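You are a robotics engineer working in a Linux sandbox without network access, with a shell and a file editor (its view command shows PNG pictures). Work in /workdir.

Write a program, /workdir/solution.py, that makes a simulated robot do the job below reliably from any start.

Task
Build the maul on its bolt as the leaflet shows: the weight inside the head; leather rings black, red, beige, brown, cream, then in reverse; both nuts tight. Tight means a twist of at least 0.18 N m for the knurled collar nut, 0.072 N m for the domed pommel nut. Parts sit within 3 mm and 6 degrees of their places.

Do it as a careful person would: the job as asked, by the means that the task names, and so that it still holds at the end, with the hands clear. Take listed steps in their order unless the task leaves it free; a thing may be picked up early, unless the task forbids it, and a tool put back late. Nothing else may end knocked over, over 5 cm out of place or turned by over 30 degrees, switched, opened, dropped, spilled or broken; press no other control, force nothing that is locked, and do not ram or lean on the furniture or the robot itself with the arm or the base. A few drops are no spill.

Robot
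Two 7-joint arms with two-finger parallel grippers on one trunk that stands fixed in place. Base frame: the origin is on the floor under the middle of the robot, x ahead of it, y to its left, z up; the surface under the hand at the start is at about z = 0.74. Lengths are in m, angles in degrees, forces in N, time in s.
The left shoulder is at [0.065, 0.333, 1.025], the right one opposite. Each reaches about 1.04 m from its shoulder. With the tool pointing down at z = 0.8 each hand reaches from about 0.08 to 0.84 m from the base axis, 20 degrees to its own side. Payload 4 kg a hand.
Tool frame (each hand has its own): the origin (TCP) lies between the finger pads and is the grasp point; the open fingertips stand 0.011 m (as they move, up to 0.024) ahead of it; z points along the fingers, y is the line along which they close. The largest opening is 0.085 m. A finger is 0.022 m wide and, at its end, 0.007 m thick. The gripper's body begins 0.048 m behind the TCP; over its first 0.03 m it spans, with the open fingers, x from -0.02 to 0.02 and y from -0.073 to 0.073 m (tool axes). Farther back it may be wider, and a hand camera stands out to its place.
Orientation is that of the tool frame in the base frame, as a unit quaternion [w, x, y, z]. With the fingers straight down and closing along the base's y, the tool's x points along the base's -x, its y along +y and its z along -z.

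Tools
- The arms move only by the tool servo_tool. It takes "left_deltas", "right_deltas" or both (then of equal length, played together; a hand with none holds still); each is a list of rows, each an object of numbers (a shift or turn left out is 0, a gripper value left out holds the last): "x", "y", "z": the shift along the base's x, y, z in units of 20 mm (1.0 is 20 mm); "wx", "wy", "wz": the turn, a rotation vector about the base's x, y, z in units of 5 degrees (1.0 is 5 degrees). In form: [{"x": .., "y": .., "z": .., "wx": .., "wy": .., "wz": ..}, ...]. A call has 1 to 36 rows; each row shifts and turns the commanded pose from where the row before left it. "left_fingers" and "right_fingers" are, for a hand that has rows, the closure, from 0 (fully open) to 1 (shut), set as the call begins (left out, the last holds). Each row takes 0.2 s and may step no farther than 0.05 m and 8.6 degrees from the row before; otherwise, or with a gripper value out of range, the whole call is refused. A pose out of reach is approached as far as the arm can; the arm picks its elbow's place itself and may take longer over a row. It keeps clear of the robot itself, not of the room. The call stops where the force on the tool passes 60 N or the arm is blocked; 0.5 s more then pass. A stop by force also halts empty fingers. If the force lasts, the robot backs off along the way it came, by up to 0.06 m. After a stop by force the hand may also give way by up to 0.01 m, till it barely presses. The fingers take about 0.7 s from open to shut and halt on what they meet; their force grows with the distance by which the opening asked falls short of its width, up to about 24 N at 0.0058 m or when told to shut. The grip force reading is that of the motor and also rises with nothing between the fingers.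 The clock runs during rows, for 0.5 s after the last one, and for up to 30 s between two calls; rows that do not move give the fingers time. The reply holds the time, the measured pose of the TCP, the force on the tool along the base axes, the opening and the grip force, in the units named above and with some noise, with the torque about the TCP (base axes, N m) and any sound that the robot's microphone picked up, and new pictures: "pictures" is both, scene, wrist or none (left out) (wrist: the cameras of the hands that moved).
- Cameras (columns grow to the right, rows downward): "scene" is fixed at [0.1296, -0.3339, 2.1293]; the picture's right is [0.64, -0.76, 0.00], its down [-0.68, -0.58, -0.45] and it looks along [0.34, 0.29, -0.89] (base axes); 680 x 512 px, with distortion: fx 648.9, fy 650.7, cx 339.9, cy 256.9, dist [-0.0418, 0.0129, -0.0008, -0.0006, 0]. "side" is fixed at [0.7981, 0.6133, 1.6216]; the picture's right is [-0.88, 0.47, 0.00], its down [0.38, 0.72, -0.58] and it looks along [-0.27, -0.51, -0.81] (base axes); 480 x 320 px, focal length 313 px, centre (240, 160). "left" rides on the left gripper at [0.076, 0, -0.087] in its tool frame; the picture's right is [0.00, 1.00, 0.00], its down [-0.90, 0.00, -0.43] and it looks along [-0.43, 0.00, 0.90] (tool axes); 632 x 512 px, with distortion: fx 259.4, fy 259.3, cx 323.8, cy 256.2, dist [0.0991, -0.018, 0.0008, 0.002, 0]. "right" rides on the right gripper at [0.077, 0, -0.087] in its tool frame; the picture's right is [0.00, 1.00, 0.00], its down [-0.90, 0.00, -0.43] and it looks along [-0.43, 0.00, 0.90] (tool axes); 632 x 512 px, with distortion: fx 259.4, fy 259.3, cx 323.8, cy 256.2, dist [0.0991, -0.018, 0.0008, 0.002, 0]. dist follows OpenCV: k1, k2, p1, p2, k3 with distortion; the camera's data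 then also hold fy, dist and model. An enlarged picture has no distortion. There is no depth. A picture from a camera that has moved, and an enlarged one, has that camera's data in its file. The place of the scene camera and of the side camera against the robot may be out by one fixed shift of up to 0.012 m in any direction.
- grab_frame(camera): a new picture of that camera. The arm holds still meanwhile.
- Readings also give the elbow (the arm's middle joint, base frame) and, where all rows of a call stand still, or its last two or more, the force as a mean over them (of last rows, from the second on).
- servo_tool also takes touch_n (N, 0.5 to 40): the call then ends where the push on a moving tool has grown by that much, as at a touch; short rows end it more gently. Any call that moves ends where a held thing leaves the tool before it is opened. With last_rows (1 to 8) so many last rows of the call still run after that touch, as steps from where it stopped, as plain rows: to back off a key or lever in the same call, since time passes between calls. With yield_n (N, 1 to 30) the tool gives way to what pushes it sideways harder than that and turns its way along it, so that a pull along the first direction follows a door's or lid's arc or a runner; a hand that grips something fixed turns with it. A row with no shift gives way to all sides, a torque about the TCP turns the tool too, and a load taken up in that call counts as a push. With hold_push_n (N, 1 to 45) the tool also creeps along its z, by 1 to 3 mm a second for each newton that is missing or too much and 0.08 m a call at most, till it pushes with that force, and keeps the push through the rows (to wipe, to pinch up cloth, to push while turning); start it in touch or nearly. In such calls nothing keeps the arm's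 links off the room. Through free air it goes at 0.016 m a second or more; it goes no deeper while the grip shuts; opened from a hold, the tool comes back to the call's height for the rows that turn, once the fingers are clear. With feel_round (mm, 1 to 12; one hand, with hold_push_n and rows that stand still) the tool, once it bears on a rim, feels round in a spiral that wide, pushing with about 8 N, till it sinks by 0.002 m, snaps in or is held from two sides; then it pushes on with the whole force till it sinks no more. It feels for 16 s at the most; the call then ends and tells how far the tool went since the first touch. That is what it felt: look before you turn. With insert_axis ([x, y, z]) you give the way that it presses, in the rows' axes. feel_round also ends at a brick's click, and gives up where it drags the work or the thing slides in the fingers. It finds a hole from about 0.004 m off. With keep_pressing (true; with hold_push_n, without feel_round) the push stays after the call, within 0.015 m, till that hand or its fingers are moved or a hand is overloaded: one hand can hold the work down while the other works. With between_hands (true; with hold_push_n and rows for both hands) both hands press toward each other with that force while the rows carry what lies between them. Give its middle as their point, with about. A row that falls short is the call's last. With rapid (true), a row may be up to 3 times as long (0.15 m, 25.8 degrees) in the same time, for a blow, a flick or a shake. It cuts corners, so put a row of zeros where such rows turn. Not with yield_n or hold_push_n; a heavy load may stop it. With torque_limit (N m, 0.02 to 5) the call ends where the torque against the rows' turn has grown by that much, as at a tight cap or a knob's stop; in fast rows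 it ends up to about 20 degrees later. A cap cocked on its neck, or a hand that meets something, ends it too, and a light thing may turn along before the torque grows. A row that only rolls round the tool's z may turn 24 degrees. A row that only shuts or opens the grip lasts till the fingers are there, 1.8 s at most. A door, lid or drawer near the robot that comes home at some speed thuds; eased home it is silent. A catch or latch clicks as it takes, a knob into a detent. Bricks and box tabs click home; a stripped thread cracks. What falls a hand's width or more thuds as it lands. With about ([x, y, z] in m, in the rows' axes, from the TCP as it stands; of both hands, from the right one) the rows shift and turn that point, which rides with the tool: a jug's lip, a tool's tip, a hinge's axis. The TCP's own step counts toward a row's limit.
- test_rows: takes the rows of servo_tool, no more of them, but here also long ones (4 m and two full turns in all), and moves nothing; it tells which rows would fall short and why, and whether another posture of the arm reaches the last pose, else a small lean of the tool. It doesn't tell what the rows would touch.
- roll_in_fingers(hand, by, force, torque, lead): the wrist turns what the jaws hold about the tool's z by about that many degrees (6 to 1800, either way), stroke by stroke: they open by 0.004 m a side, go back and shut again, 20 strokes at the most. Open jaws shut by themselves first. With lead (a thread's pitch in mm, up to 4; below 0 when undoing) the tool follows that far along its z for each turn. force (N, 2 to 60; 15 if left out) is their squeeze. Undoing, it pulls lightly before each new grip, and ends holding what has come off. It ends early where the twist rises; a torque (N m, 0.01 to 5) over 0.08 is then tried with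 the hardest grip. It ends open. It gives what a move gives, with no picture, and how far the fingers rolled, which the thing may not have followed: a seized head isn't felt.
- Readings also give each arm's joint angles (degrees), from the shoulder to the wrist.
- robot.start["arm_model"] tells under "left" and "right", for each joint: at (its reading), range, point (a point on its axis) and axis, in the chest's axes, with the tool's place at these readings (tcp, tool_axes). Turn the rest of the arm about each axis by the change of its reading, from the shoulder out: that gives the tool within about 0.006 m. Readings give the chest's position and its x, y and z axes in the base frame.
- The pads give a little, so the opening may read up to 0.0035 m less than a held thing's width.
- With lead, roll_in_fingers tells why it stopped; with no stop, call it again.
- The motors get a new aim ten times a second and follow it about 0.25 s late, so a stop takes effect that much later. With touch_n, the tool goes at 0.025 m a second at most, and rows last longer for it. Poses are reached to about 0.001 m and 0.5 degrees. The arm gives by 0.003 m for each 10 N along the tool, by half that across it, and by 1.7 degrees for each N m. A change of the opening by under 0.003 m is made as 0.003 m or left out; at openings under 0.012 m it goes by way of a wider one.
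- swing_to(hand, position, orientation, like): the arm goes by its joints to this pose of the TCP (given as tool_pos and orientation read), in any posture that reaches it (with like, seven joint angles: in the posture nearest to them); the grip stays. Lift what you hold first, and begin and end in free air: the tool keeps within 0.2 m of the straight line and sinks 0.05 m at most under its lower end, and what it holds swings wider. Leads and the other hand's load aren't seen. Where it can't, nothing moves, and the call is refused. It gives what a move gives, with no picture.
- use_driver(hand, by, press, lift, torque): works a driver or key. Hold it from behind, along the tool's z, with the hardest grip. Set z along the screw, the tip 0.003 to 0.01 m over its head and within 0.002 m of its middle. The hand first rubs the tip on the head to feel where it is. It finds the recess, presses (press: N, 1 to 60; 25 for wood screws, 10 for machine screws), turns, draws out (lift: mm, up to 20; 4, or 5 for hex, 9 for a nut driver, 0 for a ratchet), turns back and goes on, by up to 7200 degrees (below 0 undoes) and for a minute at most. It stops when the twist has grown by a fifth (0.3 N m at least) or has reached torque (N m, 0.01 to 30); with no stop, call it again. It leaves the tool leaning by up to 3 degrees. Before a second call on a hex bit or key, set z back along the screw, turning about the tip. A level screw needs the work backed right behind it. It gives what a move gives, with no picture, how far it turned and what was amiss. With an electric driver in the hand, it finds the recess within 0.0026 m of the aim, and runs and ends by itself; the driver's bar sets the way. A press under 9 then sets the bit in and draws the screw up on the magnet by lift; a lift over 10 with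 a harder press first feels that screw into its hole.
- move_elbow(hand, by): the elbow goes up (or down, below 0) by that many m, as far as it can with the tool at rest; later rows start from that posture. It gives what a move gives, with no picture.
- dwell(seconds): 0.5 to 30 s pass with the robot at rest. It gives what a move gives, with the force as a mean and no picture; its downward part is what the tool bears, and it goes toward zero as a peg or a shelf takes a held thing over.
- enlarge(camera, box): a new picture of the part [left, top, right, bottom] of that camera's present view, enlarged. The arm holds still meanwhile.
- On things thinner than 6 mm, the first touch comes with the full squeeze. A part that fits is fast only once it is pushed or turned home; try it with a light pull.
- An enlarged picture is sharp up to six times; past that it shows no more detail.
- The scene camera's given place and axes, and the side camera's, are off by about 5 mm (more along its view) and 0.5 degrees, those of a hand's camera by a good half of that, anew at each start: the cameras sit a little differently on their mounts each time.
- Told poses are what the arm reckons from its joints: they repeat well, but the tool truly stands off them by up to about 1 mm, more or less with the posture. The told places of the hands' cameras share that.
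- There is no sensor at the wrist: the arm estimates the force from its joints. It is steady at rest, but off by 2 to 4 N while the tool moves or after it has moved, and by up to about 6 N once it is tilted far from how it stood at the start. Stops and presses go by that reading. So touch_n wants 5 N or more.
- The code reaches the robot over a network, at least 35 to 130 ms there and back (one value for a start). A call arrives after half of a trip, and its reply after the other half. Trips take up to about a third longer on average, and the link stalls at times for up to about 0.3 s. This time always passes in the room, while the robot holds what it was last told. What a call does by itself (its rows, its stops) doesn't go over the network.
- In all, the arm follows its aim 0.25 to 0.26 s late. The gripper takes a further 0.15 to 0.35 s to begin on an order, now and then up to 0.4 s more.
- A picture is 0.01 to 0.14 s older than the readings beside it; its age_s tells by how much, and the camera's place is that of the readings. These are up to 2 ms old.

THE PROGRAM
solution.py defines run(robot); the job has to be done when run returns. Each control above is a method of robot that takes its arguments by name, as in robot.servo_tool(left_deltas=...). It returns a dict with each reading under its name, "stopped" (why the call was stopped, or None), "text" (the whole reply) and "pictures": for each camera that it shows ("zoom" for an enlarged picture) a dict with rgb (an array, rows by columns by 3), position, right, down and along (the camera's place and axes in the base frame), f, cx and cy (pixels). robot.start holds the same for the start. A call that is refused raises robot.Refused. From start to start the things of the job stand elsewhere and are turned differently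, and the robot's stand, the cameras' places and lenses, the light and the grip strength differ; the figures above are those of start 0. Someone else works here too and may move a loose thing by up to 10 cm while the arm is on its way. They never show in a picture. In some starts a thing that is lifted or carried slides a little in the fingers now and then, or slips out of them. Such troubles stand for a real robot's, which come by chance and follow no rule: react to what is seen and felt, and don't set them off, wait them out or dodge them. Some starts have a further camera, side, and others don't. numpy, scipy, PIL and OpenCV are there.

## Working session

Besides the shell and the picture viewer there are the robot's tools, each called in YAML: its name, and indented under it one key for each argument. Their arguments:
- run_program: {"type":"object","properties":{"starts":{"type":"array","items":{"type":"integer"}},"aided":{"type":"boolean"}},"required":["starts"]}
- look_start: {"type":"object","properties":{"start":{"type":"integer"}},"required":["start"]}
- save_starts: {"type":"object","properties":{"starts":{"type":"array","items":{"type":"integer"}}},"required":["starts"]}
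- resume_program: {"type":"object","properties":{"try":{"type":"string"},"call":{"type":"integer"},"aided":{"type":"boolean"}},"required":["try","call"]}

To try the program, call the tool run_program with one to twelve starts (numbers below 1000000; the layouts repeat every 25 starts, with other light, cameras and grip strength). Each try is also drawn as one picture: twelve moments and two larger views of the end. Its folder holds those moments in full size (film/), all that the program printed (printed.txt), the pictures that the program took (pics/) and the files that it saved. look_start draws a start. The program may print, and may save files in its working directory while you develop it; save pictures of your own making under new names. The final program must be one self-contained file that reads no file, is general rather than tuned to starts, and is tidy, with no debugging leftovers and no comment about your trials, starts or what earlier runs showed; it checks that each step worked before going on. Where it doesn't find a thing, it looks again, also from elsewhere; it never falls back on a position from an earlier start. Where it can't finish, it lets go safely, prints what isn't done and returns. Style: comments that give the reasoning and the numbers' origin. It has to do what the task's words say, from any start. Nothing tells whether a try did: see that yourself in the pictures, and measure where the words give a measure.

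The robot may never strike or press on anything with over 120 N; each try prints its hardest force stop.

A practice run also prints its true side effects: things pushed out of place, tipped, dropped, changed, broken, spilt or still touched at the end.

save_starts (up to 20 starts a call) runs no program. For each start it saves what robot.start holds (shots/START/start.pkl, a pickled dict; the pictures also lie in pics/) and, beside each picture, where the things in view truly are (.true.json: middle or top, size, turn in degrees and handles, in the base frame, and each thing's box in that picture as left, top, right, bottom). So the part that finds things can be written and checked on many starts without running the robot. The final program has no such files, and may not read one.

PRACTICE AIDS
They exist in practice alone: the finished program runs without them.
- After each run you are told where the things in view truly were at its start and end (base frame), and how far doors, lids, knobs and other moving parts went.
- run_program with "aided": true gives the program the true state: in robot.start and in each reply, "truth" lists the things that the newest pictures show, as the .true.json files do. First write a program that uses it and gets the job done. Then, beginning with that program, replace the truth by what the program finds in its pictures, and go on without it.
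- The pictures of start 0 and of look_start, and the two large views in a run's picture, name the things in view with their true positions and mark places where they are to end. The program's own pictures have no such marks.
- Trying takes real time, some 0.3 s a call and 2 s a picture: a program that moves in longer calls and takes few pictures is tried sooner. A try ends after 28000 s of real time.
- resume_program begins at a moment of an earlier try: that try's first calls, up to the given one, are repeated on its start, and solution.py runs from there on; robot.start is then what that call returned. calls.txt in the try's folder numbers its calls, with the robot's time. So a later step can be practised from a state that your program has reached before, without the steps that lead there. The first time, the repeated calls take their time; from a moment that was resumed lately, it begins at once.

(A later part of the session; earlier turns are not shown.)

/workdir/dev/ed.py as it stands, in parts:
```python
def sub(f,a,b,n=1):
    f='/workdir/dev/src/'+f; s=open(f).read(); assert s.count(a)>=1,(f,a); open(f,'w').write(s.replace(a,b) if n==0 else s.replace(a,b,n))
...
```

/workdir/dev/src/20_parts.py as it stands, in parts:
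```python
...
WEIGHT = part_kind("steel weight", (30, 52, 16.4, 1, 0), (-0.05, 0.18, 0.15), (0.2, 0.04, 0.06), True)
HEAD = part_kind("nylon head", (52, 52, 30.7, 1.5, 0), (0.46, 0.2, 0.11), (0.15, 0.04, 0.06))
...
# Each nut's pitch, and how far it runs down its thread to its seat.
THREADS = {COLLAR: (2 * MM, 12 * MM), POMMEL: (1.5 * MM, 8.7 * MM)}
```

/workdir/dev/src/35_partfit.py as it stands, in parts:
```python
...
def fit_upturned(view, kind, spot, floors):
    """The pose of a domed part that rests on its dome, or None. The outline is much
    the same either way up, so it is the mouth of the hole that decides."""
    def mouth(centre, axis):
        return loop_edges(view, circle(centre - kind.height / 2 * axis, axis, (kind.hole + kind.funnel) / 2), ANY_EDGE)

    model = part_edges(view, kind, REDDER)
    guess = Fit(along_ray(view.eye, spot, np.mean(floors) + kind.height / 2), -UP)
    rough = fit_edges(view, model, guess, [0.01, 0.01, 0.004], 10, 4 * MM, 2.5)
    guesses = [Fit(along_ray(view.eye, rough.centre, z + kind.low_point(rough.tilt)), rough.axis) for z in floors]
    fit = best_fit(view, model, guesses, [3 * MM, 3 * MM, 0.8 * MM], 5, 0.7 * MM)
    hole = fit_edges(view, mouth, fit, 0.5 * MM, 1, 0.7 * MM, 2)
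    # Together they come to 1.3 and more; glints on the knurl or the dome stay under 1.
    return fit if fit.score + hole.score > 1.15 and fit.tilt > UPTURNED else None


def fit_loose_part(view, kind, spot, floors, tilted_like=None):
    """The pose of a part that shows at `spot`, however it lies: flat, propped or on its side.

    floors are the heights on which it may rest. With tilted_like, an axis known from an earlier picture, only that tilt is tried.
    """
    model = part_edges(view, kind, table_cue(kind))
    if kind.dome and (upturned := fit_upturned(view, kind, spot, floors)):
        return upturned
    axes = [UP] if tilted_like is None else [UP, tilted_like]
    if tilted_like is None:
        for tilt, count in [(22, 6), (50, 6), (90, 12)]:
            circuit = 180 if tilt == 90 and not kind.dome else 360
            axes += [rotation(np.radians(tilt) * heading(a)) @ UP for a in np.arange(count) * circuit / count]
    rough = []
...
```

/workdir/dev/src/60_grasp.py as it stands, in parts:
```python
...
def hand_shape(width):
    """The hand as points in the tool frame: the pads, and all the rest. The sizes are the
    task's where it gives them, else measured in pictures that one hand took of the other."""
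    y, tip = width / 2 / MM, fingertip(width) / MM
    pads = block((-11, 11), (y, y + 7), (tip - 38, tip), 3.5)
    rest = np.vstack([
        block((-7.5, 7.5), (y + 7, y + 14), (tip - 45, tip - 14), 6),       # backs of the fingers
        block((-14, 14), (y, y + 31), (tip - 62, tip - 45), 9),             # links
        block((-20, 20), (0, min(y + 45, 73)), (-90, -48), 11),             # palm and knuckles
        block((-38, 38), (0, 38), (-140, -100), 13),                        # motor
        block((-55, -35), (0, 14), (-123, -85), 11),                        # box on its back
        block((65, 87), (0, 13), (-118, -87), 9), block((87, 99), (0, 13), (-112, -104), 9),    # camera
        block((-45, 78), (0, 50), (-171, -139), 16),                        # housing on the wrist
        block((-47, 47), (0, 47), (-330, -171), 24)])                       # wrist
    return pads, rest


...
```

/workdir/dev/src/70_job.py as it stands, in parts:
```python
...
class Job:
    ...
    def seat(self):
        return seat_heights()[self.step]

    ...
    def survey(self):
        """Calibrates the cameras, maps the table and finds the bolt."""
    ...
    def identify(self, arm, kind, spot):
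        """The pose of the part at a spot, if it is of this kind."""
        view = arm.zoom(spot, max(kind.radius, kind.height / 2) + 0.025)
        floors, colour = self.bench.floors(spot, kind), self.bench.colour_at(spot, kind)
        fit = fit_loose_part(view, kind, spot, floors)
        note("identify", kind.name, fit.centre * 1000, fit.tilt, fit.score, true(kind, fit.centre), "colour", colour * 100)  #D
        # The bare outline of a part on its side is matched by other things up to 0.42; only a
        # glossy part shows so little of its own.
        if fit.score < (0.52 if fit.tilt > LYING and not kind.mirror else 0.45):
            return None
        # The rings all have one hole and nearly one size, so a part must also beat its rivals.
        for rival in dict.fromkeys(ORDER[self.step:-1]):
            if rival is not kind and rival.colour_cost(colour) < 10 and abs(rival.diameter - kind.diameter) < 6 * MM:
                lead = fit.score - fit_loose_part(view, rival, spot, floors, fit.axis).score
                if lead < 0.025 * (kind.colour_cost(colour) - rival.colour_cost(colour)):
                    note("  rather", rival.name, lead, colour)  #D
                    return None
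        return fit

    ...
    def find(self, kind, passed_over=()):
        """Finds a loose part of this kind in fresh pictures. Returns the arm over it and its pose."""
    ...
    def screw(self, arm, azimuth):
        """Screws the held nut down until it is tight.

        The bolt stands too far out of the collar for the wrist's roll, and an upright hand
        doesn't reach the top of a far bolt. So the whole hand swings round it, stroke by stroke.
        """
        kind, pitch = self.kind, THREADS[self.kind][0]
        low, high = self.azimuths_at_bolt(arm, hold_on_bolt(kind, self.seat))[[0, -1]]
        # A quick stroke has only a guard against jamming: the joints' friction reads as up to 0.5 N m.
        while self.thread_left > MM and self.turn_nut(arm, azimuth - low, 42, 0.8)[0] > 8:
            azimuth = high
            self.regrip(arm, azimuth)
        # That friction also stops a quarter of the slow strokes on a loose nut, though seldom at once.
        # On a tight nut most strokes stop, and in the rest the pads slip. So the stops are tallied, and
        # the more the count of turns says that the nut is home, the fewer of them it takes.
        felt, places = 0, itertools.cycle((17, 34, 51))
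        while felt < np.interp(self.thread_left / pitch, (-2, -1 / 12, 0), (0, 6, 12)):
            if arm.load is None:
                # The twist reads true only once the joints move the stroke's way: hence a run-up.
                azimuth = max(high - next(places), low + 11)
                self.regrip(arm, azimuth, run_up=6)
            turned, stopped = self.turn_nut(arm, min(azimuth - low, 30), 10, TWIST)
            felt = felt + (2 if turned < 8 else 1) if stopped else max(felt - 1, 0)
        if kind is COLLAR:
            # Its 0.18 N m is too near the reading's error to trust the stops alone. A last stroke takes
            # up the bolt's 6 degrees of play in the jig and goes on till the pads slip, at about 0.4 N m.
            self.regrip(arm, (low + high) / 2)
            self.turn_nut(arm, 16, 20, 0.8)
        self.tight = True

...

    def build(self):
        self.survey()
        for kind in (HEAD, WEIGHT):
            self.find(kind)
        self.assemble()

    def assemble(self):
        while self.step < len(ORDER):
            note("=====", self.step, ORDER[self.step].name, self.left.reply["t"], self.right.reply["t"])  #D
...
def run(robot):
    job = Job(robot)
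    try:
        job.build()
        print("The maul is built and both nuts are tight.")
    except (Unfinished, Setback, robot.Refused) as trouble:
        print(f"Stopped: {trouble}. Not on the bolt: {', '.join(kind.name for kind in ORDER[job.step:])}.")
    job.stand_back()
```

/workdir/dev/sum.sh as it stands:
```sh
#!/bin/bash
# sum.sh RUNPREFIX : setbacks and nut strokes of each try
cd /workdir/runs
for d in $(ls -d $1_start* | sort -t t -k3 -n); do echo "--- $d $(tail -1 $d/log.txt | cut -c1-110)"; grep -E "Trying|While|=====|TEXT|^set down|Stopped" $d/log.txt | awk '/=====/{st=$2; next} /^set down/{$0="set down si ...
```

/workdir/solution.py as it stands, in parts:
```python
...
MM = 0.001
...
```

run_program:
  starts: [0,2,8,11,13,15,17,21]
  aided: true

```text
start 0: the program ran to its end; ended at 1522 s after 891 calls; force stops 0; side effects: none; picture: runs/043_start0/film.png
truly, at the start (base frame, m): brass head plate middle [0.622, 0.389, 0.759], turned -91.0 degrees; nylon head middle [0.561, 0.3, 0.774], turned -129.0 degrees; brass head plate middle [0.71, 0.307, 0.759], turned -91.0 degrees; steel weight middle [0.756, 0.413, 0.774], turned -73.0 degrees; black leather ring middle [0.379, -0.178, 0.745], turned 146.0 degrees; red leather ring middle [0.433, 0.331, 0.745], turned 95.0 degrees; beige leather ring middle [0.625, -0.189, 0.753], turned 53.0 degrees; brown leather ring middle [0.632, 0.24, 0.753], turned -168.0 degrees; cream leather ring middle [0.615, -0.121, 0.753], turned 8.0 degrees; cream leather ring middle [0.484, 0.201, 0.753], turned 90.0 degrees; brown leather ring middle [0.443, -0.243, 0.745], turned -13.0 degrees; beige leather ring middle [0.71, -0.363, 0.752], turned -112.0 degrees; red leather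 ring middle [0.559, -0.227, 0.753], turned 168.0 degrees; black leather ring middle [0.543, 0.396, 0.753], turned 60.0 degrees; butt washer middle [0.625, -0.315, 0.758], turned -90.0 degrees; knurled collar nut middle [0.731, 0.174, 0.752], turned -154.0 degrees
truly, at the end (base frame, m): brass head plate middle [0.625, 0.031, 0.825], turned -134.0 degrees; nylon head middle [0.625, 0.031, 0.796], turned -112.0 degrees; brass head plate middle [0.625, 0.03, 0.767], turned -108.0 degrees; steel weight middle [0.625, 0.031, 0.796], turned -111.0 degrees; black leather ring middle [0.625, 0.03, 0.934], turned 64.0 degrees; red leather ring middle [0.625, 0.031, 0.855], turned 2.0 degrees; beige leather ring middle [0.625, 0.031, 0.865], turned 66.0 degrees; brown leather ring middle [0.625, 0.031, 0.905], turned 144.0 degrees; cream leather ring middle [0.625, 0.03, 0.895], turned 12.0 degrees; cream leather ring middle [0.625, 0.03, 0.885], turned 9.0 degrees; brown leather ring middle [0.625, 0.031, 0.875], turned 61.0 degrees; beige leather ring middle [0.625, 0.031, 0.915], turned 0.0 degrees; red leather ring middle [0.625, 0.031, 0.925], turned 176.0 degrees; black leather ring middle [0.625, 0.03, 0.845], turned 21.0 degrees; butt washer middle [0.625, 0.031, 0.942], turned -76.0 degrees; knurled collar nut middle [0.625, 0.03, 0.834], turned -129.0 degrees
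The maul is built and both nuts are tight.

start 2: the program ran to its end; ended at 1570 s after 897 calls; force stops 0; side effects: none; picture: runs/043_start2/film.png
truly, at the start (base frame, m): brass head plate middle [0.625, 0.258, 0.759], turned -87.0 degrees; nylon head middle [0.735, 0.265, 0.774], turned -121.0 degrees; brass head plate middle [0.718, 0.182, 0.759], turned -87.0 degrees; steel weight middle [0.568, 0.162, 0.774], turned 112.0 degrees; black leather ring middle [0.506, -0.467, 0.753], turned -18.0 degrees; red leather ring middle [0.495, 0.254, 0.753], turned 148.0 degrees; beige leather ring middle [0.663, -0.28, 0.753], turned -57.0 degrees; brown leather ring middle [0.604, 0.104, 0.753], turned 152.0 degrees; cream leather ring middle [0.599, -0.351, 0.753], turned -101.0 degrees; cream leather ring middle [0.488, 0.114, 0.75], turned -88.0 degrees; brown leather ring middle [0.37, -0.248, 0.745], turned -128.0 degrees; beige leather ring middle [0.73, -0.331, 0.753], turned 64.0 degrees; red leather ring middle [0.505, -0.236, 0.753], turned -143.0 degrees; black leather ring middle [0.444, 0.172, 0.745], turned 166.0 degrees; butt washer middle [0.62, -0.427, 0.758], turned -84.0 degrees; knurled collar nut middle [0.737, 0.067, 0.754], turned -4.0 degrees
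truly, at the end (base frame, m): brass head plate middle [0.625, -0.071, 0.825], turned -119.0 degrees; nylon head middle [0.625, -0.072, 0.796], turned -154.0 degrees; brass head plate middle [0.625, -0.071, 0.767], turned -127.0 degrees; steel weight middle [0.625, -0.071, 0.796], turned 97.0 degrees; black leather ring middle [0.625, -0.071, 0.934], turned 15.0 degrees; red leather ring middle [0.625, -0.071, 0.855], turned 165.0 degrees; beige leather ring middle [0.625, -0.071, 0.865], turned -9.0 degrees; brown leather ring middle [0.625, -0.071, 0.905], turned 128.0 degrees; cream leather ring middle [0.625, -0.071, 0.885], turned -79.0 degrees; cream leather ring middle [0.625, -0.071, 0.895], turned 1.0 degrees; brown leather ring middle [0.625, -0.071, 0.875], turned -45.0 degrees; beige leather ring middle [0.625, -0.071, 0.915], turned 79.0 degrees; red leather ring middle [0.625, -0.071, 0.925], turned 177.0 degrees; black leather ring middle [0.625, -0.071, 0.845], turned 89.0 degrees; butt washer middle [0.625, -0.071, 0.942], turned -63.0 degrees; knurled collar nut middle [0.625, -0.071, 0.834], turned -29.0 degrees
The maul is built and both nuts are tight.

start 8: the program ran to its end; ended at 1706 s after 953 calls; force stops 0; side effects: none; picture: runs/043_start8/film.png
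truly, at the start (base frame, m): brass head plate middle [0.628, 0.326, 0.759], turned -90.0 degrees; nylon head middle [0.698, 0.311, 0.774], turned 90.0 degrees; brass head plate middle [0.718, 0.247, 0.759], turned -90.0 degrees; steel weight middle [0.729, 0.138, 0.774], turned 13.0 degrees; black leather ring middle [0.484, -0.308, 0.75], turned -27.0 degrees; red leather ring middle [0.49, 0.129, 0.752], turned 151.0 degrees; beige leather ring middle [0.717, -0.283, 0.753], turned 19.0 degrees; brown leather ring middle [0.608, 0.134, 0.753], turned 92.0 degrees; cream leather ring middle [0.617, -0.175, 0.753], turned -78.0 degrees; cream leather ring middle [0.449, 0.333, 0.745], turned 56.0 degrees; brown leather ring middle [0.553, -0.405, 0.753], turned -57.0 degrees; beige leather ring middle [0.637, -0.311, 0.753], turned 45.0 degrees; red leather ring middle [0.393, -0.368, 0.745], turned -39.0 degrees; black leather ring middle [0.417, 0.169, 0.745], turned -163.0 degrees; butt washer middle [0.626, -0.375, 0.758], turned -90.0 degrees; knurled collar nut middle [0.644, 0.224, 0.754], turned -126.0 degrees
truly, at the end (base frame, m): brass head plate middle [0.625, -0.021, 0.825], turned -119.0 degrees; nylon head middle [0.625, -0.022, 0.796], turned 56.0 degrees; brass head plate middle [0.625, -0.02, 0.767], turned -133.0 degrees; steel weight middle [0.625, -0.021, 0.796], turned -6.0 degrees; black leather ring middle [0.625, -0.021, 0.934], turned -18.0 degrees; red leather ring middle [0.624, -0.021, 0.924], turned -104.0 degrees; beige leather ring middle [0.624, -0.021, 0.915], turned 26.0 degrees; brown leather ring middle [0.624, -0.021, 0.875], turned 72.0 degrees; cream leather ring middle [0.624, -0.021, 0.895], turned -79.0 degrees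; cream leather ring middle [0.624, -0.021, 0.885], turned -47.0 degrees; brown leather ring middle [0.624, -0.021, 0.905], turned -34.0 degrees; beige leather ring middle [0.624, -0.021, 0.865], turned 64.0 degrees; red leather ring middle [0.624, -0.021, 0.855], turned -85.0 degrees; black leather ring middle [0.625, -0.021, 0.845], turned 127.0 degrees; butt washer middle [0.625, -0.02, 0.942], turned -76.0 degrees; knurled collar nut middle [0.625, -0.021, 0.834], turned -161.0 degrees
The maul is built and both nuts are tight.

start 11: the program ran to its end; ended at 1534 s after 909 calls; force stops 0; side effects: none; picture: runs/043_start11/film.png
truly, at the start (base frame, m): brass head plate middle [0.627, 0.235, 0.759], turned -90.0 degrees; nylon head middle [0.77, 0.268, 0.771], turned 60.0 degrees; brass head plate middle [0.717, 0.154, 0.759], turned -90.0 degrees; steel weight middle [0.663, 0.033, 0.774], turned 132.0 degrees; black leather ring middle [0.481, -0.26, 0.745], turned 173.0 degrees; red leather ring middle [0.487, 0.225, 0.751], turned -110.0 degrees; beige leather ring middle [0.66, -0.473, 0.753], turned -21.0 degrees; brown leather ring middle [0.606, 0.071, 0.753], turned 83.0 degrees; cream leather ring middle [0.671, -0.4, 0.753], turned -45.0 degrees; cream leather ring middle [0.522, 0.025, 0.751], turned 137.0 degrees; brown leather ring middle [0.519, -0.461, 0.753], turned 118.0 degrees; beige leather ring middle [0.725, -0.457, 0.752], turned -156.0 degrees; red leather ring middle [0.502, -0.399, 0.753], turned -124.0 degrees; black leather ring middle [0.387, 0.064, 0.745], turned 12.0 degrees; butt washer middle [0.586, -0.488, 0.758], turned -90.0 degrees; knurled collar nut middle [0.686, 0.265, 0.754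], turned 75.0 degrees
truly, at the end (base frame, m): brass head plate middle [0.625, -0.12, 0.767], turned -122.0 degrees; nylon head middle [0.626, -0.121, 0.796], turned 59.0 degrees; brass head plate middle [0.625, -0.121, 0.825], turned -117.0 degrees; steel weight middle [0.625, -0.121, 0.796], turned 117.0 degrees; black leather ring middle [0.625, -0.12, 0.934], turned 89.0 degrees; red leather ring middle [0.625, -0.12, 0.855], turned -80.0 degrees; beige leather ring middle [0.625, -0.12, 0.865], turned 5.0 degrees; brown leather ring middle [0.626, -0.12, 0.905], turned 59.0 degrees; cream leather ring middle [0.626, -0.12, 0.885], turned -31.0 degrees; cream leather ring middle [0.626, -0.12, 0.895], turned 174.0 degrees; brown leather ring middle [0.625, -0.12, 0.875], turned -154.0 degrees; beige leather ring middle [0.626, -0.12, 0.915], turned -149.0 degrees; red leather ring middle [0.625, -0.12, 0.924], turned -51.0 degrees; black leather ring middle [0.625, -0.121, 0.845], turned 72.0 degrees; butt washer middle [0.625, -0.12, 0.942], turned -78.0 degrees; knurled collar nut middle [0.625, -0.12, 0.834], turned 31.0 degrees
The maul is built and both nuts are tight.

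start 13: the program ran to its end; ended at 1787 s after 1027 calls; force stops 0; side effects: none; picture: runs/043_start13/film.png
truly, at the start (base frame, m): brass head plate middle [0.626, 0.288, 0.759], turned -88.0 degrees; nylon head middle [0.702, 0.281, 0.774], turned 166.0 degrees; brass head plate middle [0.719, 0.212, 0.759], turned -88.0 degrees; steel weight middle [0.604, 0.224, 0.774], turned -64.0 degrees; black leather ring middle [0.322, -0.369, 0.745], turned 7.0 degrees; red leather ring middle [0.349, 0.096, 0.745], turned -174.0 degrees; beige leather ring middle [0.668, -0.222, 0.751], turned 20.0 degrees; brown leather ring middle [0.603, 0.133, 0.753], turned 167.0 degrees; cream leather ring middle [0.582, -0.269, 0.753], turned -92.0 degrees; cream leather ring middle [0.488, 0.305, 0.752], turned 104.0 degrees; brown leather ring middle [0.546, -0.463, 0.753], turned 30.0 degrees; beige leather ring middle [0.721, -0.223, 0.751], turned -21.0 degrees; red leather ring middle [0.537, -0.353, 0.753], turned 94.0 degrees; black leather ring middle [0.53, 0.093, 0.753], turned 130.0 degrees; butt washer middle [0.621, -0.434, 0.758], turned -90.0 degrees; knurled collar nut middle [0.699, 0.077, 0.751], turned 139.0 degrees
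truly, at the end (base frame, m): brass head plate middle [0.625, -0.071, 0.825], turned -175.0 degrees; nylon head middle [0.625, -0.071, 0.796], turned 134.0 degrees; brass head plate middle [0.625, -0.07, 0.767], turned -173.0 degrees; steel weight middle [0.625, -0.071, 0.796], turned -129.0 degrees; black leather ring middle [0.625, -0.071, 0.845], turned -55.0 degrees; red leather ring middle [0.625, -0.07, 0.855], turned -119.0 degrees; beige leather ring middle [0.625, -0.07, 0.865], turned 73.0 degrees; brown leather ring middle [0.625, -0.07, 0.905], turned 152.0 degrees; cream leather ring middle [0.625, -0.07, 0.885], turned -81.0 degrees; cream leather ring middle [0.625, -0.07, 0.895], turned 100.0 degrees; brown leather ring middle [0.625, -0.07, 0.875], turned 120.0 degrees; beige leather ring middle [0.625, -0.07, 0.915], turned -50.0 degrees; red leather ring middle [0.625, -0.07, 0.924], turned 166.0 degrees; black leather ring middle [0.625, -0.07, 0.934], turned 104.0 degrees; butt washer middle [0.625, -0.07, 0.942], turned -68.0 degrees; knurled collar nut middle [0.625, -0.07, 0.834], turned 135.0 degrees
The maul is built and both nuts are tight.

start 15: the program ran to its end; ended at 1691 s after 988 calls; force stops 0; side effects: none; picture: runs/043_start15/film.png
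truly, at the start (base frame, m): brass head plate middle [0.675, 0.225, 0.759], turned -90.0 degrees; nylon head middle [0.824, 0.269, 0.771], turned 159.0 degrees; brass head plate middle [0.765, 0.145, 0.759], turned -90.0 degrees; steel weight middle [0.722, -0.015, 0.755], turned -176.0 degrees; black leather ring middle [0.416, -0.304, 0.745], turned -130.0 degrees; red leather ring middle [0.598, 0.032, 0.753], turned -101.0 degrees; beige leather ring middle [0.788, -0.296, 0.753], turned 89.0 degrees; brown leather ring middle [0.787, 0.054, 0.753], turned -91.0 degrees; cream leather ring middle [0.678, -0.427, 0.753], turned 144.0 degrees; cream leather ring middle [0.46, 0.085, 0.745], turned -175.0 degrees; brown leather ring middle [0.48, -0.258, 0.745], turned -31.0 degrees; beige leather ring middle [0.623, -0.279, 0.753], turned -30.0 degrees; red leather ring middle [0.408, -0.396, 0.745], turned 165.0 degrees; black leather ring middle [0.579, 0.139, 0.753], turned -118.0 degrees; butt washer middle [0.682, -0.484, 0.758], turned -90.0 degrees; knurled collar nut middle [0.646, 0.152, 0.754], turned -86.0 degrees
truly, at the end (base frame, m): brass head plate middle [0.675, -0.12, 0.767], turned -118.0 degrees; nylon head middle [0.675, -0.119, 0.796], turned 97.0 degrees; brass head plate middle [0.675, -0.119, 0.825], turned -114.0 degrees; steel weight middle [0.675, -0.119, 0.796], turned 40.0 degrees; black leather ring middle [0.675, -0.12, 0.934], turned 161.0 degrees; red leather ring middle [0.675, -0.12, 0.924], turned -133.0 degrees; beige leather ring middle [0.675, -0.12, 0.915], turned 113.0 degrees; brown leather ring middle [0.675, -0.12, 0.905], turned -116.0 degrees; cream leather ring middle [0.675, -0.12, 0.885], turned 165.0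 degrees; cream leather ring middle [0.675, -0.12, 0.895], turned 171.0 degrees; brown leather ring middle [0.675, -0.12, 0.875], turned 36.0 degrees; beige leather ring middle [0.675, -0.12, 0.865], turned -18.0 degrees; red leather ring middle [0.675, -0.119, 0.855], turned 120.0 degrees; black leather ring middle [0.675, -0.12, 0.845], turned -136.0 degrees; butt washer middle [0.675, -0.12, 0.942], turned -66.0 degrees; knurled collar nut middle [0.675, -0.12, 0.834], turned -165.0 degrees
The maul is built and both nuts are tight.

start 17: the program ran to its end; ended at 1776 s after 1033 calls; force stops 0; side effects: none; picture: runs/043_start17/film.png
truly, at the start (base frame, m): brass head plate middle [0.625, 0.325, 0.759], turned -90.0 degrees; nylon head middle [0.773, 0.351, 0.771], turned -69.0 degrees; brass head plate middle [0.715, 0.245, 0.759], turned -90.0 degrees; steel weight middle [0.56, 0.348, 0.774], turned 141.0 degrees; black leather ring middle [0.485, -0.215, 0.751], turned -134.0 degrees; red leather ring middle [0.542, 0.245, 0.753], turned 99.0 degrees; beige leather ring middle [0.743, -0.23, 0.753], turned -83.0 degrees; brown leather ring middle [0.619, 0.146, 0.753], turned -10.0 degrees; cream leather ring middle [0.617, -0.268, 0.753], turned 61.0 degrees; cream leather ring middle [0.356, 0.309, 0.745], turned 51.0 degrees; brown leather ring middle [0.515, -0.382, 0.753], turned 116.0 degrees; beige leather ring middle [0.571, -0.366, 0.753], turned -2.0 degrees; red leather ring middle [0.457, -0.165, 0.745], turned -13.0 degrees; black leather ring middle [0.505, 0.126, 0.753], turned -162.0 degrees; butt washer middle [0.625, -0.365, 0.758], turned -90.0 degrees; knurled collar nut middle [0.643, 0.225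, 0.754], turned -67.0 degrees
truly, at the end (base frame, m): brass head plate middle [0.625, -0.02, 0.825], turned -121.0 degrees; nylon head middle [0.626, -0.019, 0.796], turned -115.0 degrees; brass head plate middle [0.625, -0.02, 0.767], turned -116.0 degrees; steel weight middle [0.626, -0.02, 0.796], turned 61.0 degrees; black leather ring middle [0.625, -0.02, 0.934], turned -153.0 degrees; red leather ring middle [0.626, -0.02, 0.855], turned 138.0 degrees; beige leather ring middle [0.625, -0.02, 0.915], turned -97.0 degrees; brown leather ring middle [0.626, -0.02, 0.875], turned -8.0 degrees; cream leather ring middle [0.626, -0.02, 0.895], turned 63.0 degrees; cream leather ring middle [0.626, -0.02, 0.885], turned 98.0 degrees; brown leather ring middle [0.626, -0.02, 0.905], turned -172.0 degrees; beige leather ring middle [0.626, -0.02, 0.865], turned -35.0 degrees; red leather ring middle [0.626, -0.02, 0.925], turned 46.0 degrees; black leather ring middle [0.626, -0.02, 0.845], turned 152.0 degrees; butt washer middle [0.625, -0.02, 0.942], turned -58.0 degrees; knurled collar nut middle [0.625, -0.02, 0.834], turned -133.0 degrees
The maul is built and both nuts are tight.

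start 21: the program ran to its end; ended at 1576 s after 951 calls; force stops 0; side effects: none; picture: runs/043_start21/film.png
truly, at the start (base frame, m): brass head plate middle [0.625, 0.225, 0.759], turned -90.0 degrees; nylon head middle [0.745, 0.286, 0.771], turned -175.0 degrees; brass head plate middle [0.715, 0.145, 0.759], turned -90.0 degrees; steel weight middle [0.701, 0.083, 0.774], turned -59.0 degrees; black leather ring middle [0.498, -0.375, 0.753], turned 163.0 degrees; red leather ring middle [0.518, 0.171, 0.753], turned -96.0 degrees; beige leather ring middle [0.747, -0.277, 0.753], turned 5.0 degrees; brown leather ring middle [0.631, 0.125, 0.753], turned 91.0 degrees; cream leather ring middle [0.747, -0.376, 0.753], turned 99.0 degrees; cream leather ring middle [0.321, 0.158, 0.745], turned 111.0 degrees; brown leather ring middle [0.416, -0.482, 0.745], turned 8.0 degrees; beige leather ring middle [0.671, -0.363, 0.753], turned -26.0 degrees; red leather ring middle [0.484, -0.305, 0.751], turned -65.0 degrees; black leather ring middle [0.421, 0.017, 0.745], turned 102.0 degrees; butt washer middle [0.625, -0.465, 0.758], turned -90.0 degrees; knurled collar nut middle [0.574, 0.014, 0.752], turned -156.0 degrees
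truly, at the end (base frame, m): brass head plate middle [0.625, -0.12, 0.767], turned -120.0 degrees; nylon head middle [0.625, -0.121, 0.796], turned 126.0 degrees; brass head plate middle [0.625, -0.121, 0.825], turned -127.0 degrees; steel weight middle [0.625, -0.121, 0.796], turned -84.0 degrees; black leather ring middle [0.625, -0.12, 0.934], turned 123.0 degrees; red leather ring middle [0.625, -0.12, 0.855], turned 178.0 degrees; beige leather ring middle [0.625, -0.12, 0.865], turned 14.0 degrees; brown leather ring middle [0.625, -0.12, 0.875], turned 66.0 degrees; cream leather ring middle [0.625, -0.12, 0.895], turned 81.0 degrees; cream leather ring middle [0.625, -0.12, 0.885], turned 179.0 degrees; brown leather ring middle [0.625, -0.12, 0.905], turned -18.0 degrees; beige leather ring middle [0.625, -0.12, 0.915], turned -22.0 degrees; red leather ring middle [0.625, -0.12, 0.925], turned -25.0 degrees; black leather ring middle [0.626, -0.121, 0.845], turned 28.0 degrees; butt washer middle [0.625, -0.12, 0.942], turned -80.0 degrees; knurled collar nut middle [0.625, -0.12, 0.834], turned -145.0 degrees
The maul is built and both nuts are tight.
```

```bash
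cd /workdir; dev/sum.sh 043
```

```text
--- 043_start0 The maul is built and both nuts are tight.
| 2197/10 2208/10 2210/1 2216/5 | | 1973/20 1992/18 2051/28 2062/11 2126/4 2131/5 2142/11 
--- 043_start2 The maul is built and both nuts are tight.
   1x 3: the brass plate slipped out of the fingers.
| 1702/84 2068/24 2152/24 2190/7 2194/4 2210/16 2212/2 | | 1987/4 2109/1 2124/15 2125/0 2127/2 
--- 043_start8 The maul is built and both nuts are tight.
   1x 0: set down side False
   1x 0: the brass plate slipped out of the fingers.
   1x 14: set down side False
| 2148/21 2167/18 2197/0 2204/7 2214/9 | | 1923/3 1958/4 2110/3 2143/2 2150/7 2170/20 
--- 043_start11 The maul is built and both nuts are tight.
   1x 2: the nylon head is no longer where it was.
   1x 6: set down side False
| 2140/5 2148/7 2190/12 2193/3 | | 2127/27 2129/1 2131/2 2136/4 
--- 043_start13 The maul is built and both nuts are tight.
   1x 1: the steel weight slipped out of the fingers.
   1x 3: the brass plate has shifted in the fingers.
   1x 3: set down side False
   1x 7: TEXT heard: thud
   1x 7: the beige ring slipped out of the fingers.
   1x 10: set down side False
   1x 16: TEXT heard: thud
   1x 16: the pommel nut slipped out of the fingers.
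| 2075/1 2081/6 2088/7 2097/8 2108/10 2166/28 2168/1 2170/1 2183/13 | | 2058/16 2109/20 2113/4 2121/7 2123/2 
--- 043_start15 The maul is built and both nuts are tight.
   1x 1: the steel weight slipped out of the fingers.
   2x 4: TEXT heard: thud
   2x 4: the collar nut slipped out of the fingers.
   1x 4: set down side True
| 2031/9 2159/8 2168/8 2173/4 2176/2 2180/4 | | 2049/6 2119/11 2126/6 2133/7 2135/1 
--- 043_start17 The maul is built and both nuts are tight.
   2x 2: TEXT heard: thud
   2x 2: the nylon head slipped out of the fingers.
   1x 2: set down side False
   1x 4: the collar nut slipped out of the fingers.
   1x 5: the black ring slipped out of the fingers.
   1x 10: the cream ring slipped out of the fingers.
   1x 12: TEXT heard: thud
   1x 12: the beige ring slipped out of the fingers.
   1x 14: set down side False
| 2098/27 2152/24 2157/5 2159/1 2164/5 2165/0 2166/0 | | 1944/22 1965/21 1980/14 2016/5 2033/17 2097/4 2124/27 
--- 043_start21 The maul is built and both nuts are tight.
   1x 2: the fingers met something beside the nylon head.
   1x 2: the nylon head slipped out of the fingers.
   1x 3: TEXT heard: thud
   1x 3: the brass plate slipped out of the fingers.
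   1x 13: set down side False
   1x 13: the red ring slipped out of the fingers.
| 2170/9 2172/2 2175/2 2181/6 2187/6 | | 2021/7 2079/27 2112/3 2132/20 2144/11 2146/2 
```

View /workdir/runs/043_start13/film.png

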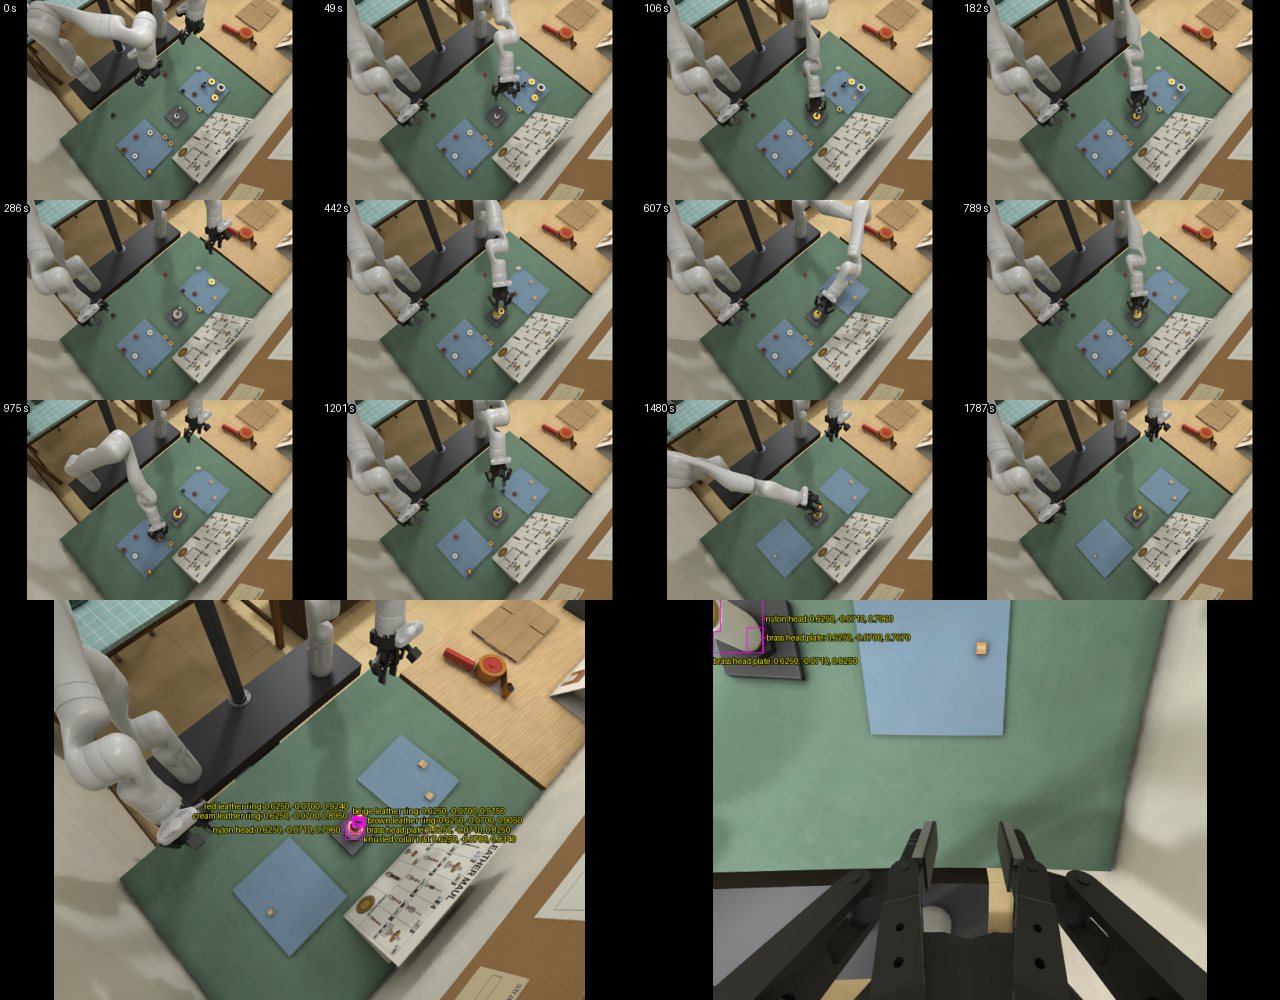

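```bash
cd /workdir/runs; for s in 8 21; do echo "#### $s"; awk '/===== (0|3) /{p=1} /===== (1|4) /{p=0} p' 043_start$s/log.txt | grep -vE "lowered|checkpoint|miss" | cut -c1-170 | head -42; done
```

```text
#### 8
===== 0 brass plate 60.4 45.2
identify brass plate [717.5 245.4 758.9] 0 0.747 {err -0.5 -1.6 -0.1 tilt 0 yaw -90.0} colour [4.1 45.2 -66.7]
closer [716.7 246.5 759.5] 0 0.819 {err -1.3 -0.5 0.5 tilt 0 yaw -90.0}
closer [717.2 246.6 758.9] 0 0.682 {err -0.8 -0.4 -0.1 tilt 0 yaw -90.0}
  foot 756.2 756.0
final [717.2 246.6 758.9] 0 0.678 {err -0.8 -0.4 -0.1 tilt 0 yaw -90.0}
grasp left az -60.0 lean 20 roll -1.39e-17 overhang 4
in hand [-0.4 -0.1 0.0] 19.8 0.788 w 0.0476 {err -0.8 -0.7 -0.2 tilt 0 yaw -90.0}
set down at [0.546 0.204 0.756] lean 19.8 side False
left STOP stopped in row 9 (left hand): the held thing left the tool; the commanded pose is now the measured one [0.546 0.204 0.804] [2.1 0.2 0.6]
Trying again: the brass plate slipped out of the fingers.
identify brass plate [533.0 204.4 750.8] 0 0.609 {err 0.0 0.4 -0.2 tilt 0 yaw -53.0} colour [23.9 42.2 -61.4]
closer [532.9 202.1 750.6] 0 0.747 {err -0.1 -1.9 -0.4 tilt 0 yaw -53.0}
closer [533.1 202.5 750.7] 0 0.767 {err 0.1 -1.5 -0.3 tilt 0 yaw -53.0}
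  foot 746.5 748.0
final [533.1 202.5 750.7] 0 0.764 {err 0.1 -1.5 -0.3 tilt 0 yaw -53.0}
grasp left az 60.0 lean 50 roll 2.78e-17 overhang -2
in hand [1.6 0.1 -0.3] 49.6 0.907 w 0.0473 {err -0.3 -2.1 -0.7 tilt 0 yaw -53.0}
swing refused 3 [49.9 21.8 6.4 100.3 52.6 68.0 -113.6] [31.1 24.9 -0.6 94.8 -1.3 10.7 1.9]
line up [-0.0 0.1 -0.2] 50.0 0.779 tip [0.4 0.1 0.0] 0.682
on bolt [-0.9 -0.9 0.3] 0.521 {err -0.6 -1.3 0.3 tilt 0 yaw -130.0}
===== 3 brass plate 256.4 45.2
identify brass plate [627.3 325.3 758.8] 0 0.592 {err -0.7 -0.7 -0.2 tilt 0 yaw -90.0} colour [40.7 38.4 -54.0]
closer [627.1 324.7 759.3] 0 0.799 {err -0.9 -1.3 0.3 tilt 0 yaw -90.0}
closer [627.2 325.3 758.8] 0 0.774 {err -0.8 -0.7 -0.2 tilt 0 yaw -90.0}
  foot 756.0 756.0
final [627.2 325.3 758.8] 0 0.764 {err -0.8 -0.7 -0.2 tilt 0 yaw -90.0}
grasp left az 0 lean 50 roll -1.73e-18 overhang 4
in hand [0.7 -0.0 0.5] 49.0 0.914 w 0.0479 {err 0.1 -1.1 -0.2 tilt 0 yaw -90.0}
line up [-0.0 0.0 0.0] 49.5 0.805 tip [-0.2 -0.1 0.0] 0.589
on bolt [-0.5 -0.3 0.3] 0.542 {err -1.3 -2.0 0.3 tilt 0 yaw -115.0}
#### 21
===== 0 brass plate 58.6 44.9
identify brass plate [627.0 224.3 758.9] 0 0.552 {err 2.0 -0.7 -0.1 tilt 0 yaw -90.0} colour [31.3 30.9 -48.0]
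closer [626.6 224.6 759.2] 0 0.847 {err 1.6 -0.4 0.2 tilt 0 yaw -90.0}
closer [626.9 224.7 759.5] 0 0.918 {err 1.9 -0.3 0.5 tilt 0 yaw -90.0}
  foot 755.3 756.0
final [626.9 224.7 759.5] 0 0.918 {err 1.9 -0.3 0.5 tilt 0 yaw -90.0}
grasp left az 0 lean 50 roll 1.39e-17 overhang 4
in hand [-1.8 -0.0 -0.3] 49.6 0.907 w 0.0476 {err 1.6 -0.3 0.4 tilt 0 yaw -90.0}
line up [-0.0 0.0 -0.1] 50.3 0.791 tip [0.4 0.1 0.0] 0.845
on bolt [0.5 -0.2 0.1] 0.522 {err 1.4 -1.1 0.1 tilt 0 yaw -119.0}
===== 3 brass plate 251.5 44.9
identify brass plate [574.7 14.4 757.8] 43.1 0.241 {err -51.3 134.4 -9.2 tilt 0 yaw -119.0} colour [-20.6 27.5 -30.3]
identify brass plate [717.0 144.3 759.1] 0 0.669 {err 2.0 -0.7 0.1 tilt 0 yaw -90.0} colour [31.6 16.0 -2.5]
closer [716.9 144.3 759.4] 0 0.852 {err 1.9 -0.7 0.4 tilt 0 yaw -90.0}
closer [717.1 144.6 759.6] 0 0.877 {err 2.1 -0.4 0.6 tilt 0 yaw -90.0}
  foot 756.3 756.0
final [717.1 144.6 759.6] 0 0.877 {err 2.1 -0.4 0.6 tilt 0 yaw -90.0}
grasp left az 0 lean 50 roll 0 overhang 4
in hand [-2.1 -0.1 -0.9] 50.0 0.875 w 0.048 {err 2.4 0.0 0.8 tilt 0 yaw -90.0}
left STOP stopped in row 8 (left hand): the held thing left the tool; the commanded pose is now the measured one [0.707 0.147 1.051] [0.6 0.6 0.4]
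TEXT heard: thud
Trying again: the brass plate slipped out of the fingers.
identify brass plate [715.1 134.4 759.0] 0 0.657 {err 2.1 -0.6 0.0 tilt 0 yaw -105.0} colour [34.9 16.6 -9.1]
closer [715.2 134.9 759.3] 0 0.834 {err 2.2 -0.1 0.3 tilt 0 yaw -105.0}
closer [715.2 134.8 759.4] 0 0.885 {err 2.2 -0.2 0.4 tilt 0 yaw -105.0}
  foot 756.2 756.0
final [715.2 134.8 759.4] 0 0.889 {err 2.2 -0.2 0.4 tilt 0 yaw -105.0}
grasp left az 0 lean 50 roll 0 overhang 4
in hand [-1.8 0.0 -0.9] 50.0 0.873 w 0.048 {err 2.1 0.0 0.5 tilt 0 yaw -105.0}
line up [-0.0 0.0 -0.2] 50.3 0.807 tip [0.0 0.1 0.0] 0.774
on bolt [-0.1 -0.4 0.2] 0.597 {err 1.9 -1.1 0.2 tilt 0 yaw -125.0}
```

```bash
cd /workdir/runs; for d in 043_start*; do echo "$d: $(awk '/===== 16 /{p=1} p' $d/log.txt | grep 'on bolt' | cut -c9-70 | tr '\n' ';')"; done; grep -h "STOP" 043_start*/log.txt | grep -v -iE "torque|twist" | cut -c1-170 | sed -E 's/[0-9.-]+/#/g' | sort | uniq -c | sort -rn | head; cat 043_start*/log.txt | grep "on bolt" | awk '{print $6}' | sort -n | head -12 | tr '\n' ' '; echo; cat 043_start*/log.txt | grep "^line up" | awk '{print $7, $NF}' | sort -n | head -8 | tr '\n' ';'; echo;  cat 043_start*/log.txt | grep "^line up" | awk '{print $NF}' | sort -n | head -8 | tr '\n' ';'
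```

```text
043_start0: [-0.2 -0.2 9.9] 0.721 ;[-0.9 0.6 0.0] 0.721 ;
043_start11: [-0.7 -0.2 9.5] 0.742 ;[-0.5 0.1 0.4] 0.745 ;
043_start13: [-0.4 -1.1 9.0] 0.704 ;[0.0 -0.4 -0.1] 0.688 ;
043_start15: [-0.6 0.5 9.6] 0.739 ;[-0.496 0.428 1.057] 0.735 ;
043_start17: [-0.6 -0.7 10.2] 0.725 ;[-0.7 -0.2 1.5] 0.709 ;
043_start2: [-0.4 -0.5 10.0] 0.727 ;[-0.6 -0.7 1.4] 0.688 ;
043_start21: [-0.2 -0.4 9.3] 0.714 ;[-0.216 -0.339 0.791] 0.666 ;
043_start8: [-1.0 0.3 8.6] 0.733 ;[-0.6 0.1 0.1] 0.727 ;
     10 left STOP stopped in row # (left hand): the held thing left the tool; the commanded pose is now the measured one [# # #] [# # #]
      8 left STOP stopped in row # (left hand): the force on the tool changed by as much as was asked; the commanded pose now li [# # #] [# # #]
      4 right STOP stopped in row # (right hand): the held thing left the tool; the commanded pose is now the measured one [# # #] [# # #]
      2 left STOP stopped (left hand): the held thing left the tool; the commanded pose is now the measured one [# # #] [# # #]
      1 right STOP stopped (right hand): the held thing left the tool; the commanded pose is now the measured one [# # #] [# # #]
0.442 0.464 0.474 0.475 0.475 0.498 0.507 0.514 0.514 0.521 0.521 0.522 
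0.536 0.754;0.637 0.927;0.65 0.782;0.656 0.772;0.665 0.687;0.674 0.923;0.676 0.666;0.679 0.677;
0.5;0.522;0.541;0.589;0.621;0.628;0.651;0.666;
```

```bash
cd /workdir; ls runs/043_start0/film | tr '\n' ' '; cat > dev/jig.py <<'E'
import sys, glob, cv2, numpy as np, json, re
# first and last film frame round the jig, for each run folder
rows=[]
for d in sys.argv[2:]:
    fs=sorted(glob.glob(d+"/film/*.png")+glob.glob(d+"/film/*.jpg"))
    fs=[f for f in fs if re.search(r"/\d+[^/]*$",f)]
    a,b=cv2.imread(fs[0]),cv2.imread(fs[11])
    h,w=a.shape[:2]
    c=(slice(int(h*.40),int(h*.72)),slice(int(w*.44),int(w*.72)))
    im=np.vstack([a[c],b[c]]); im=cv2.resize(im,None,fx=1.6,fy=1.6,interpolation=cv2.INTER_CUBIC)
    cv2.putText(im,d.split("_")[-1],(3,14),0,0.5,(255,255,255),1); rows.append(im)
while len(rows)%4: rows.append(rows[0]*0)
cv2.imwrite(sys.argv[1],np.vstack([np.hstack(rows[i:i+4]) for i in range(0,len(rows),4)]))
E
python3 dev/jig.py view/m.png runs/043_start*
```

```text
00_0s.png 01_53s.png 02_98s.png 03_169s.png 04_240s.png 05_375s.png 06_522s.png 07_758s.png 08_896s.png 09_1107s.png 10_1293s.png 11_1522s.png 
```

View /workdir/view/m.png

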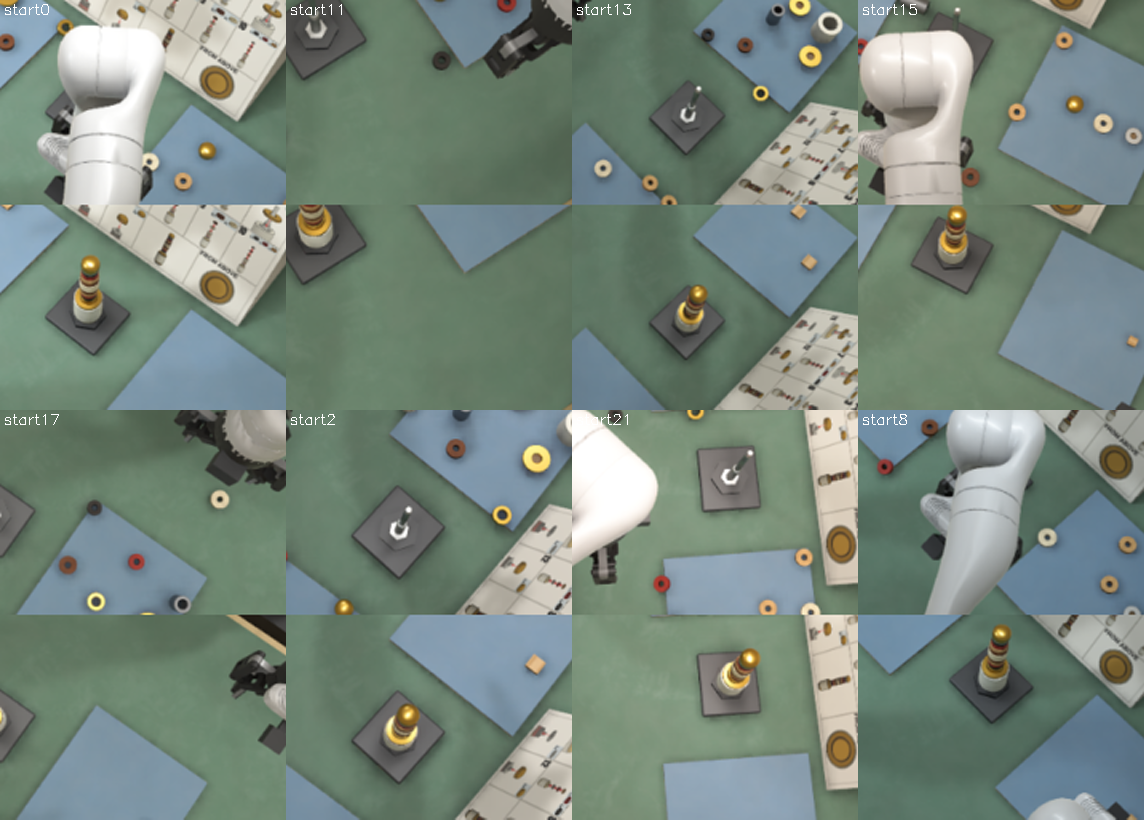

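```bash
cd /workdir/dev; cp -r src src_043; cat > src/00_head.py <<'E'
"""Builds the leather maul on its bolt.

The bolt stands head down in a jig, and the seventeen parts lie loose around it. For each
part, in the leaflet's order, the program

1. finds it on a map of the table drawn from the hand cameras, and fits a model of its rims
   to enlarged pictures, which gives its pose however it lies;
2. takes it with the hand leaning, so that the bolt can later pass in front of the palm,
   and measures how it sits in the fingers;
3. measures hole and bolt tip in one picture and slides the part down, feeling for edges;
4. screws it tight if it is a nut, and looks from the side whether it is on its seat.

Whatever goes wrong on the way, such as a slip or a part that someone has moved, raises a
Setback, and the part is sought afresh. Lengths are in m, angles in degrees and places in
the base frame, unless said otherwise.
"""

E
python3 - <<'E'
from ed import *
sub("20_parts.py", "POMMEL: (1.5 * MM, 8.7 * MM)}", "POMMEL: (1.5 * MM, 8.8 * MM)}")
sub("70_job.py", """        # That friction also stops a quarter of the slow strokes on a loose nut, though seldom at once.
        # On a tight nut most strokes stop, and in the rest the pads slip. So the stops are tallied, and
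        # the more the count of turns says that the nut is home, the fewer of them it takes.
        felt, places = 0, itertools.cycle((17, 34, 51))
        while felt < np.interp(self.thread_left / pitch, (-2, -1 / 12, 0), (0, 6, 12)):""",
"""        # That friction can also stop a slow stroke on a loose nut, though seldom at once; and on a
        # tight nut a stroke may run on, with the pads slipping. So no single stop is trusted. They are
        # tallied, and the further the count of turns is past the seat, the fewer of them it takes.
        felt, places = 0, itertools.cycle((17, 34, 51))
        while felt < np.interp(self.thread_left / pitch, (-2, -1 / 6, 0), (0, 6, 12)):""")
sub("70_job.py", """            self.find(kind)
        self.assemble()

    def assemble(self):
        while""", """            self.find(kind)
        self.assemble()  #D
  #D
    def assemble(self):  #D
        while""")
sub("70_job.py", """    def build(self):
        self.survey()
        for kind in (HEAD, WEIGHT):
""", """    def build(self):
        self.survey()
        for kind in (HEAD, WEIGHT):     # the map has no heights, and these two stand in the hand's way
""")
sub("70_job.py", "Not on the bolt: {", "Not done: {")
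sub("35_partfit.py", """    # Together they come to 1.3 and more; glints on the knurl or the dome stay under 1.
""", """    # Outline and mouth must both be well over half there; a glint can pass for one of them only.
""")
sub("35_partfit.py", """    floors are the heights on which it may rest. With tilted_like, an axis known from an earlier picture, only that tilt is tried.
""", """    floors are the heights on which it may rest. With tilted_like, an axis known from an
    earlier picture, only that tilt and none at all are tried.
""")
sub("70_job.py", """        # The bare outline of a part on its side is matched by other things up to 0.42; only a
        # glossy part shows so little of its own.
""", """        # On its side a part has little but its outline, 0.4 of which other things can match too.
        # So more is asked then, except of a glossy part, whose own outline is faint.
""")
sub("60_grasp.py", """    \"\"\"The hand as points in the tool frame: the pads, and all the rest. The sizes are the
    task's where it gives them, else measured in pictures that one hand took of the other.\"\"\"""",
"""    \"\"\"The hand as points in the tool frame: the pads, and all the rest. The sizes are the
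    task's where it gives them, else as one hand's camera shows the other hand.\"\"\"""")
E
./build.sh final; awk 'length>120' ../solution.py | wc -l; awk 'length>120 {print FILENAME": "NR": "length}' ../solution.py | tr '\n' ' ' | sed 's#../solution.py: ##g'; python3 -m pyflakes ../solution.py 2>&1 | head; sed -n '/def build/,$p' ../solution.py
```

```text
1680 ../solution.py
12
393: 125 482: 130 1022: 125 1062: 125 1133: 125 1235: 131 1248: 124 1313: 137 1314: 125 1349: 129 1376: 128 1405: 123 
python3.13: No module named pyflakes
    def build(self):
        self.survey()
        for kind in (HEAD, WEIGHT):     # the map has no heights, and these two stand in the hand's way
            self.find(kind)
        while self.step < len(ORDER):
            self.mount()
            self.step += 1


def run(robot):
    job = Job(robot)
    try:
        job.build()
        print("The maul is built and both nuts are tight.")
    except (Unfinished, Setback, robot.Refused) as trouble:
        print(f"Stopped: {trouble}. Not done: {', '.join(kind.name for kind in ORDER[job.step:])}.")
    job.stand_back()
```

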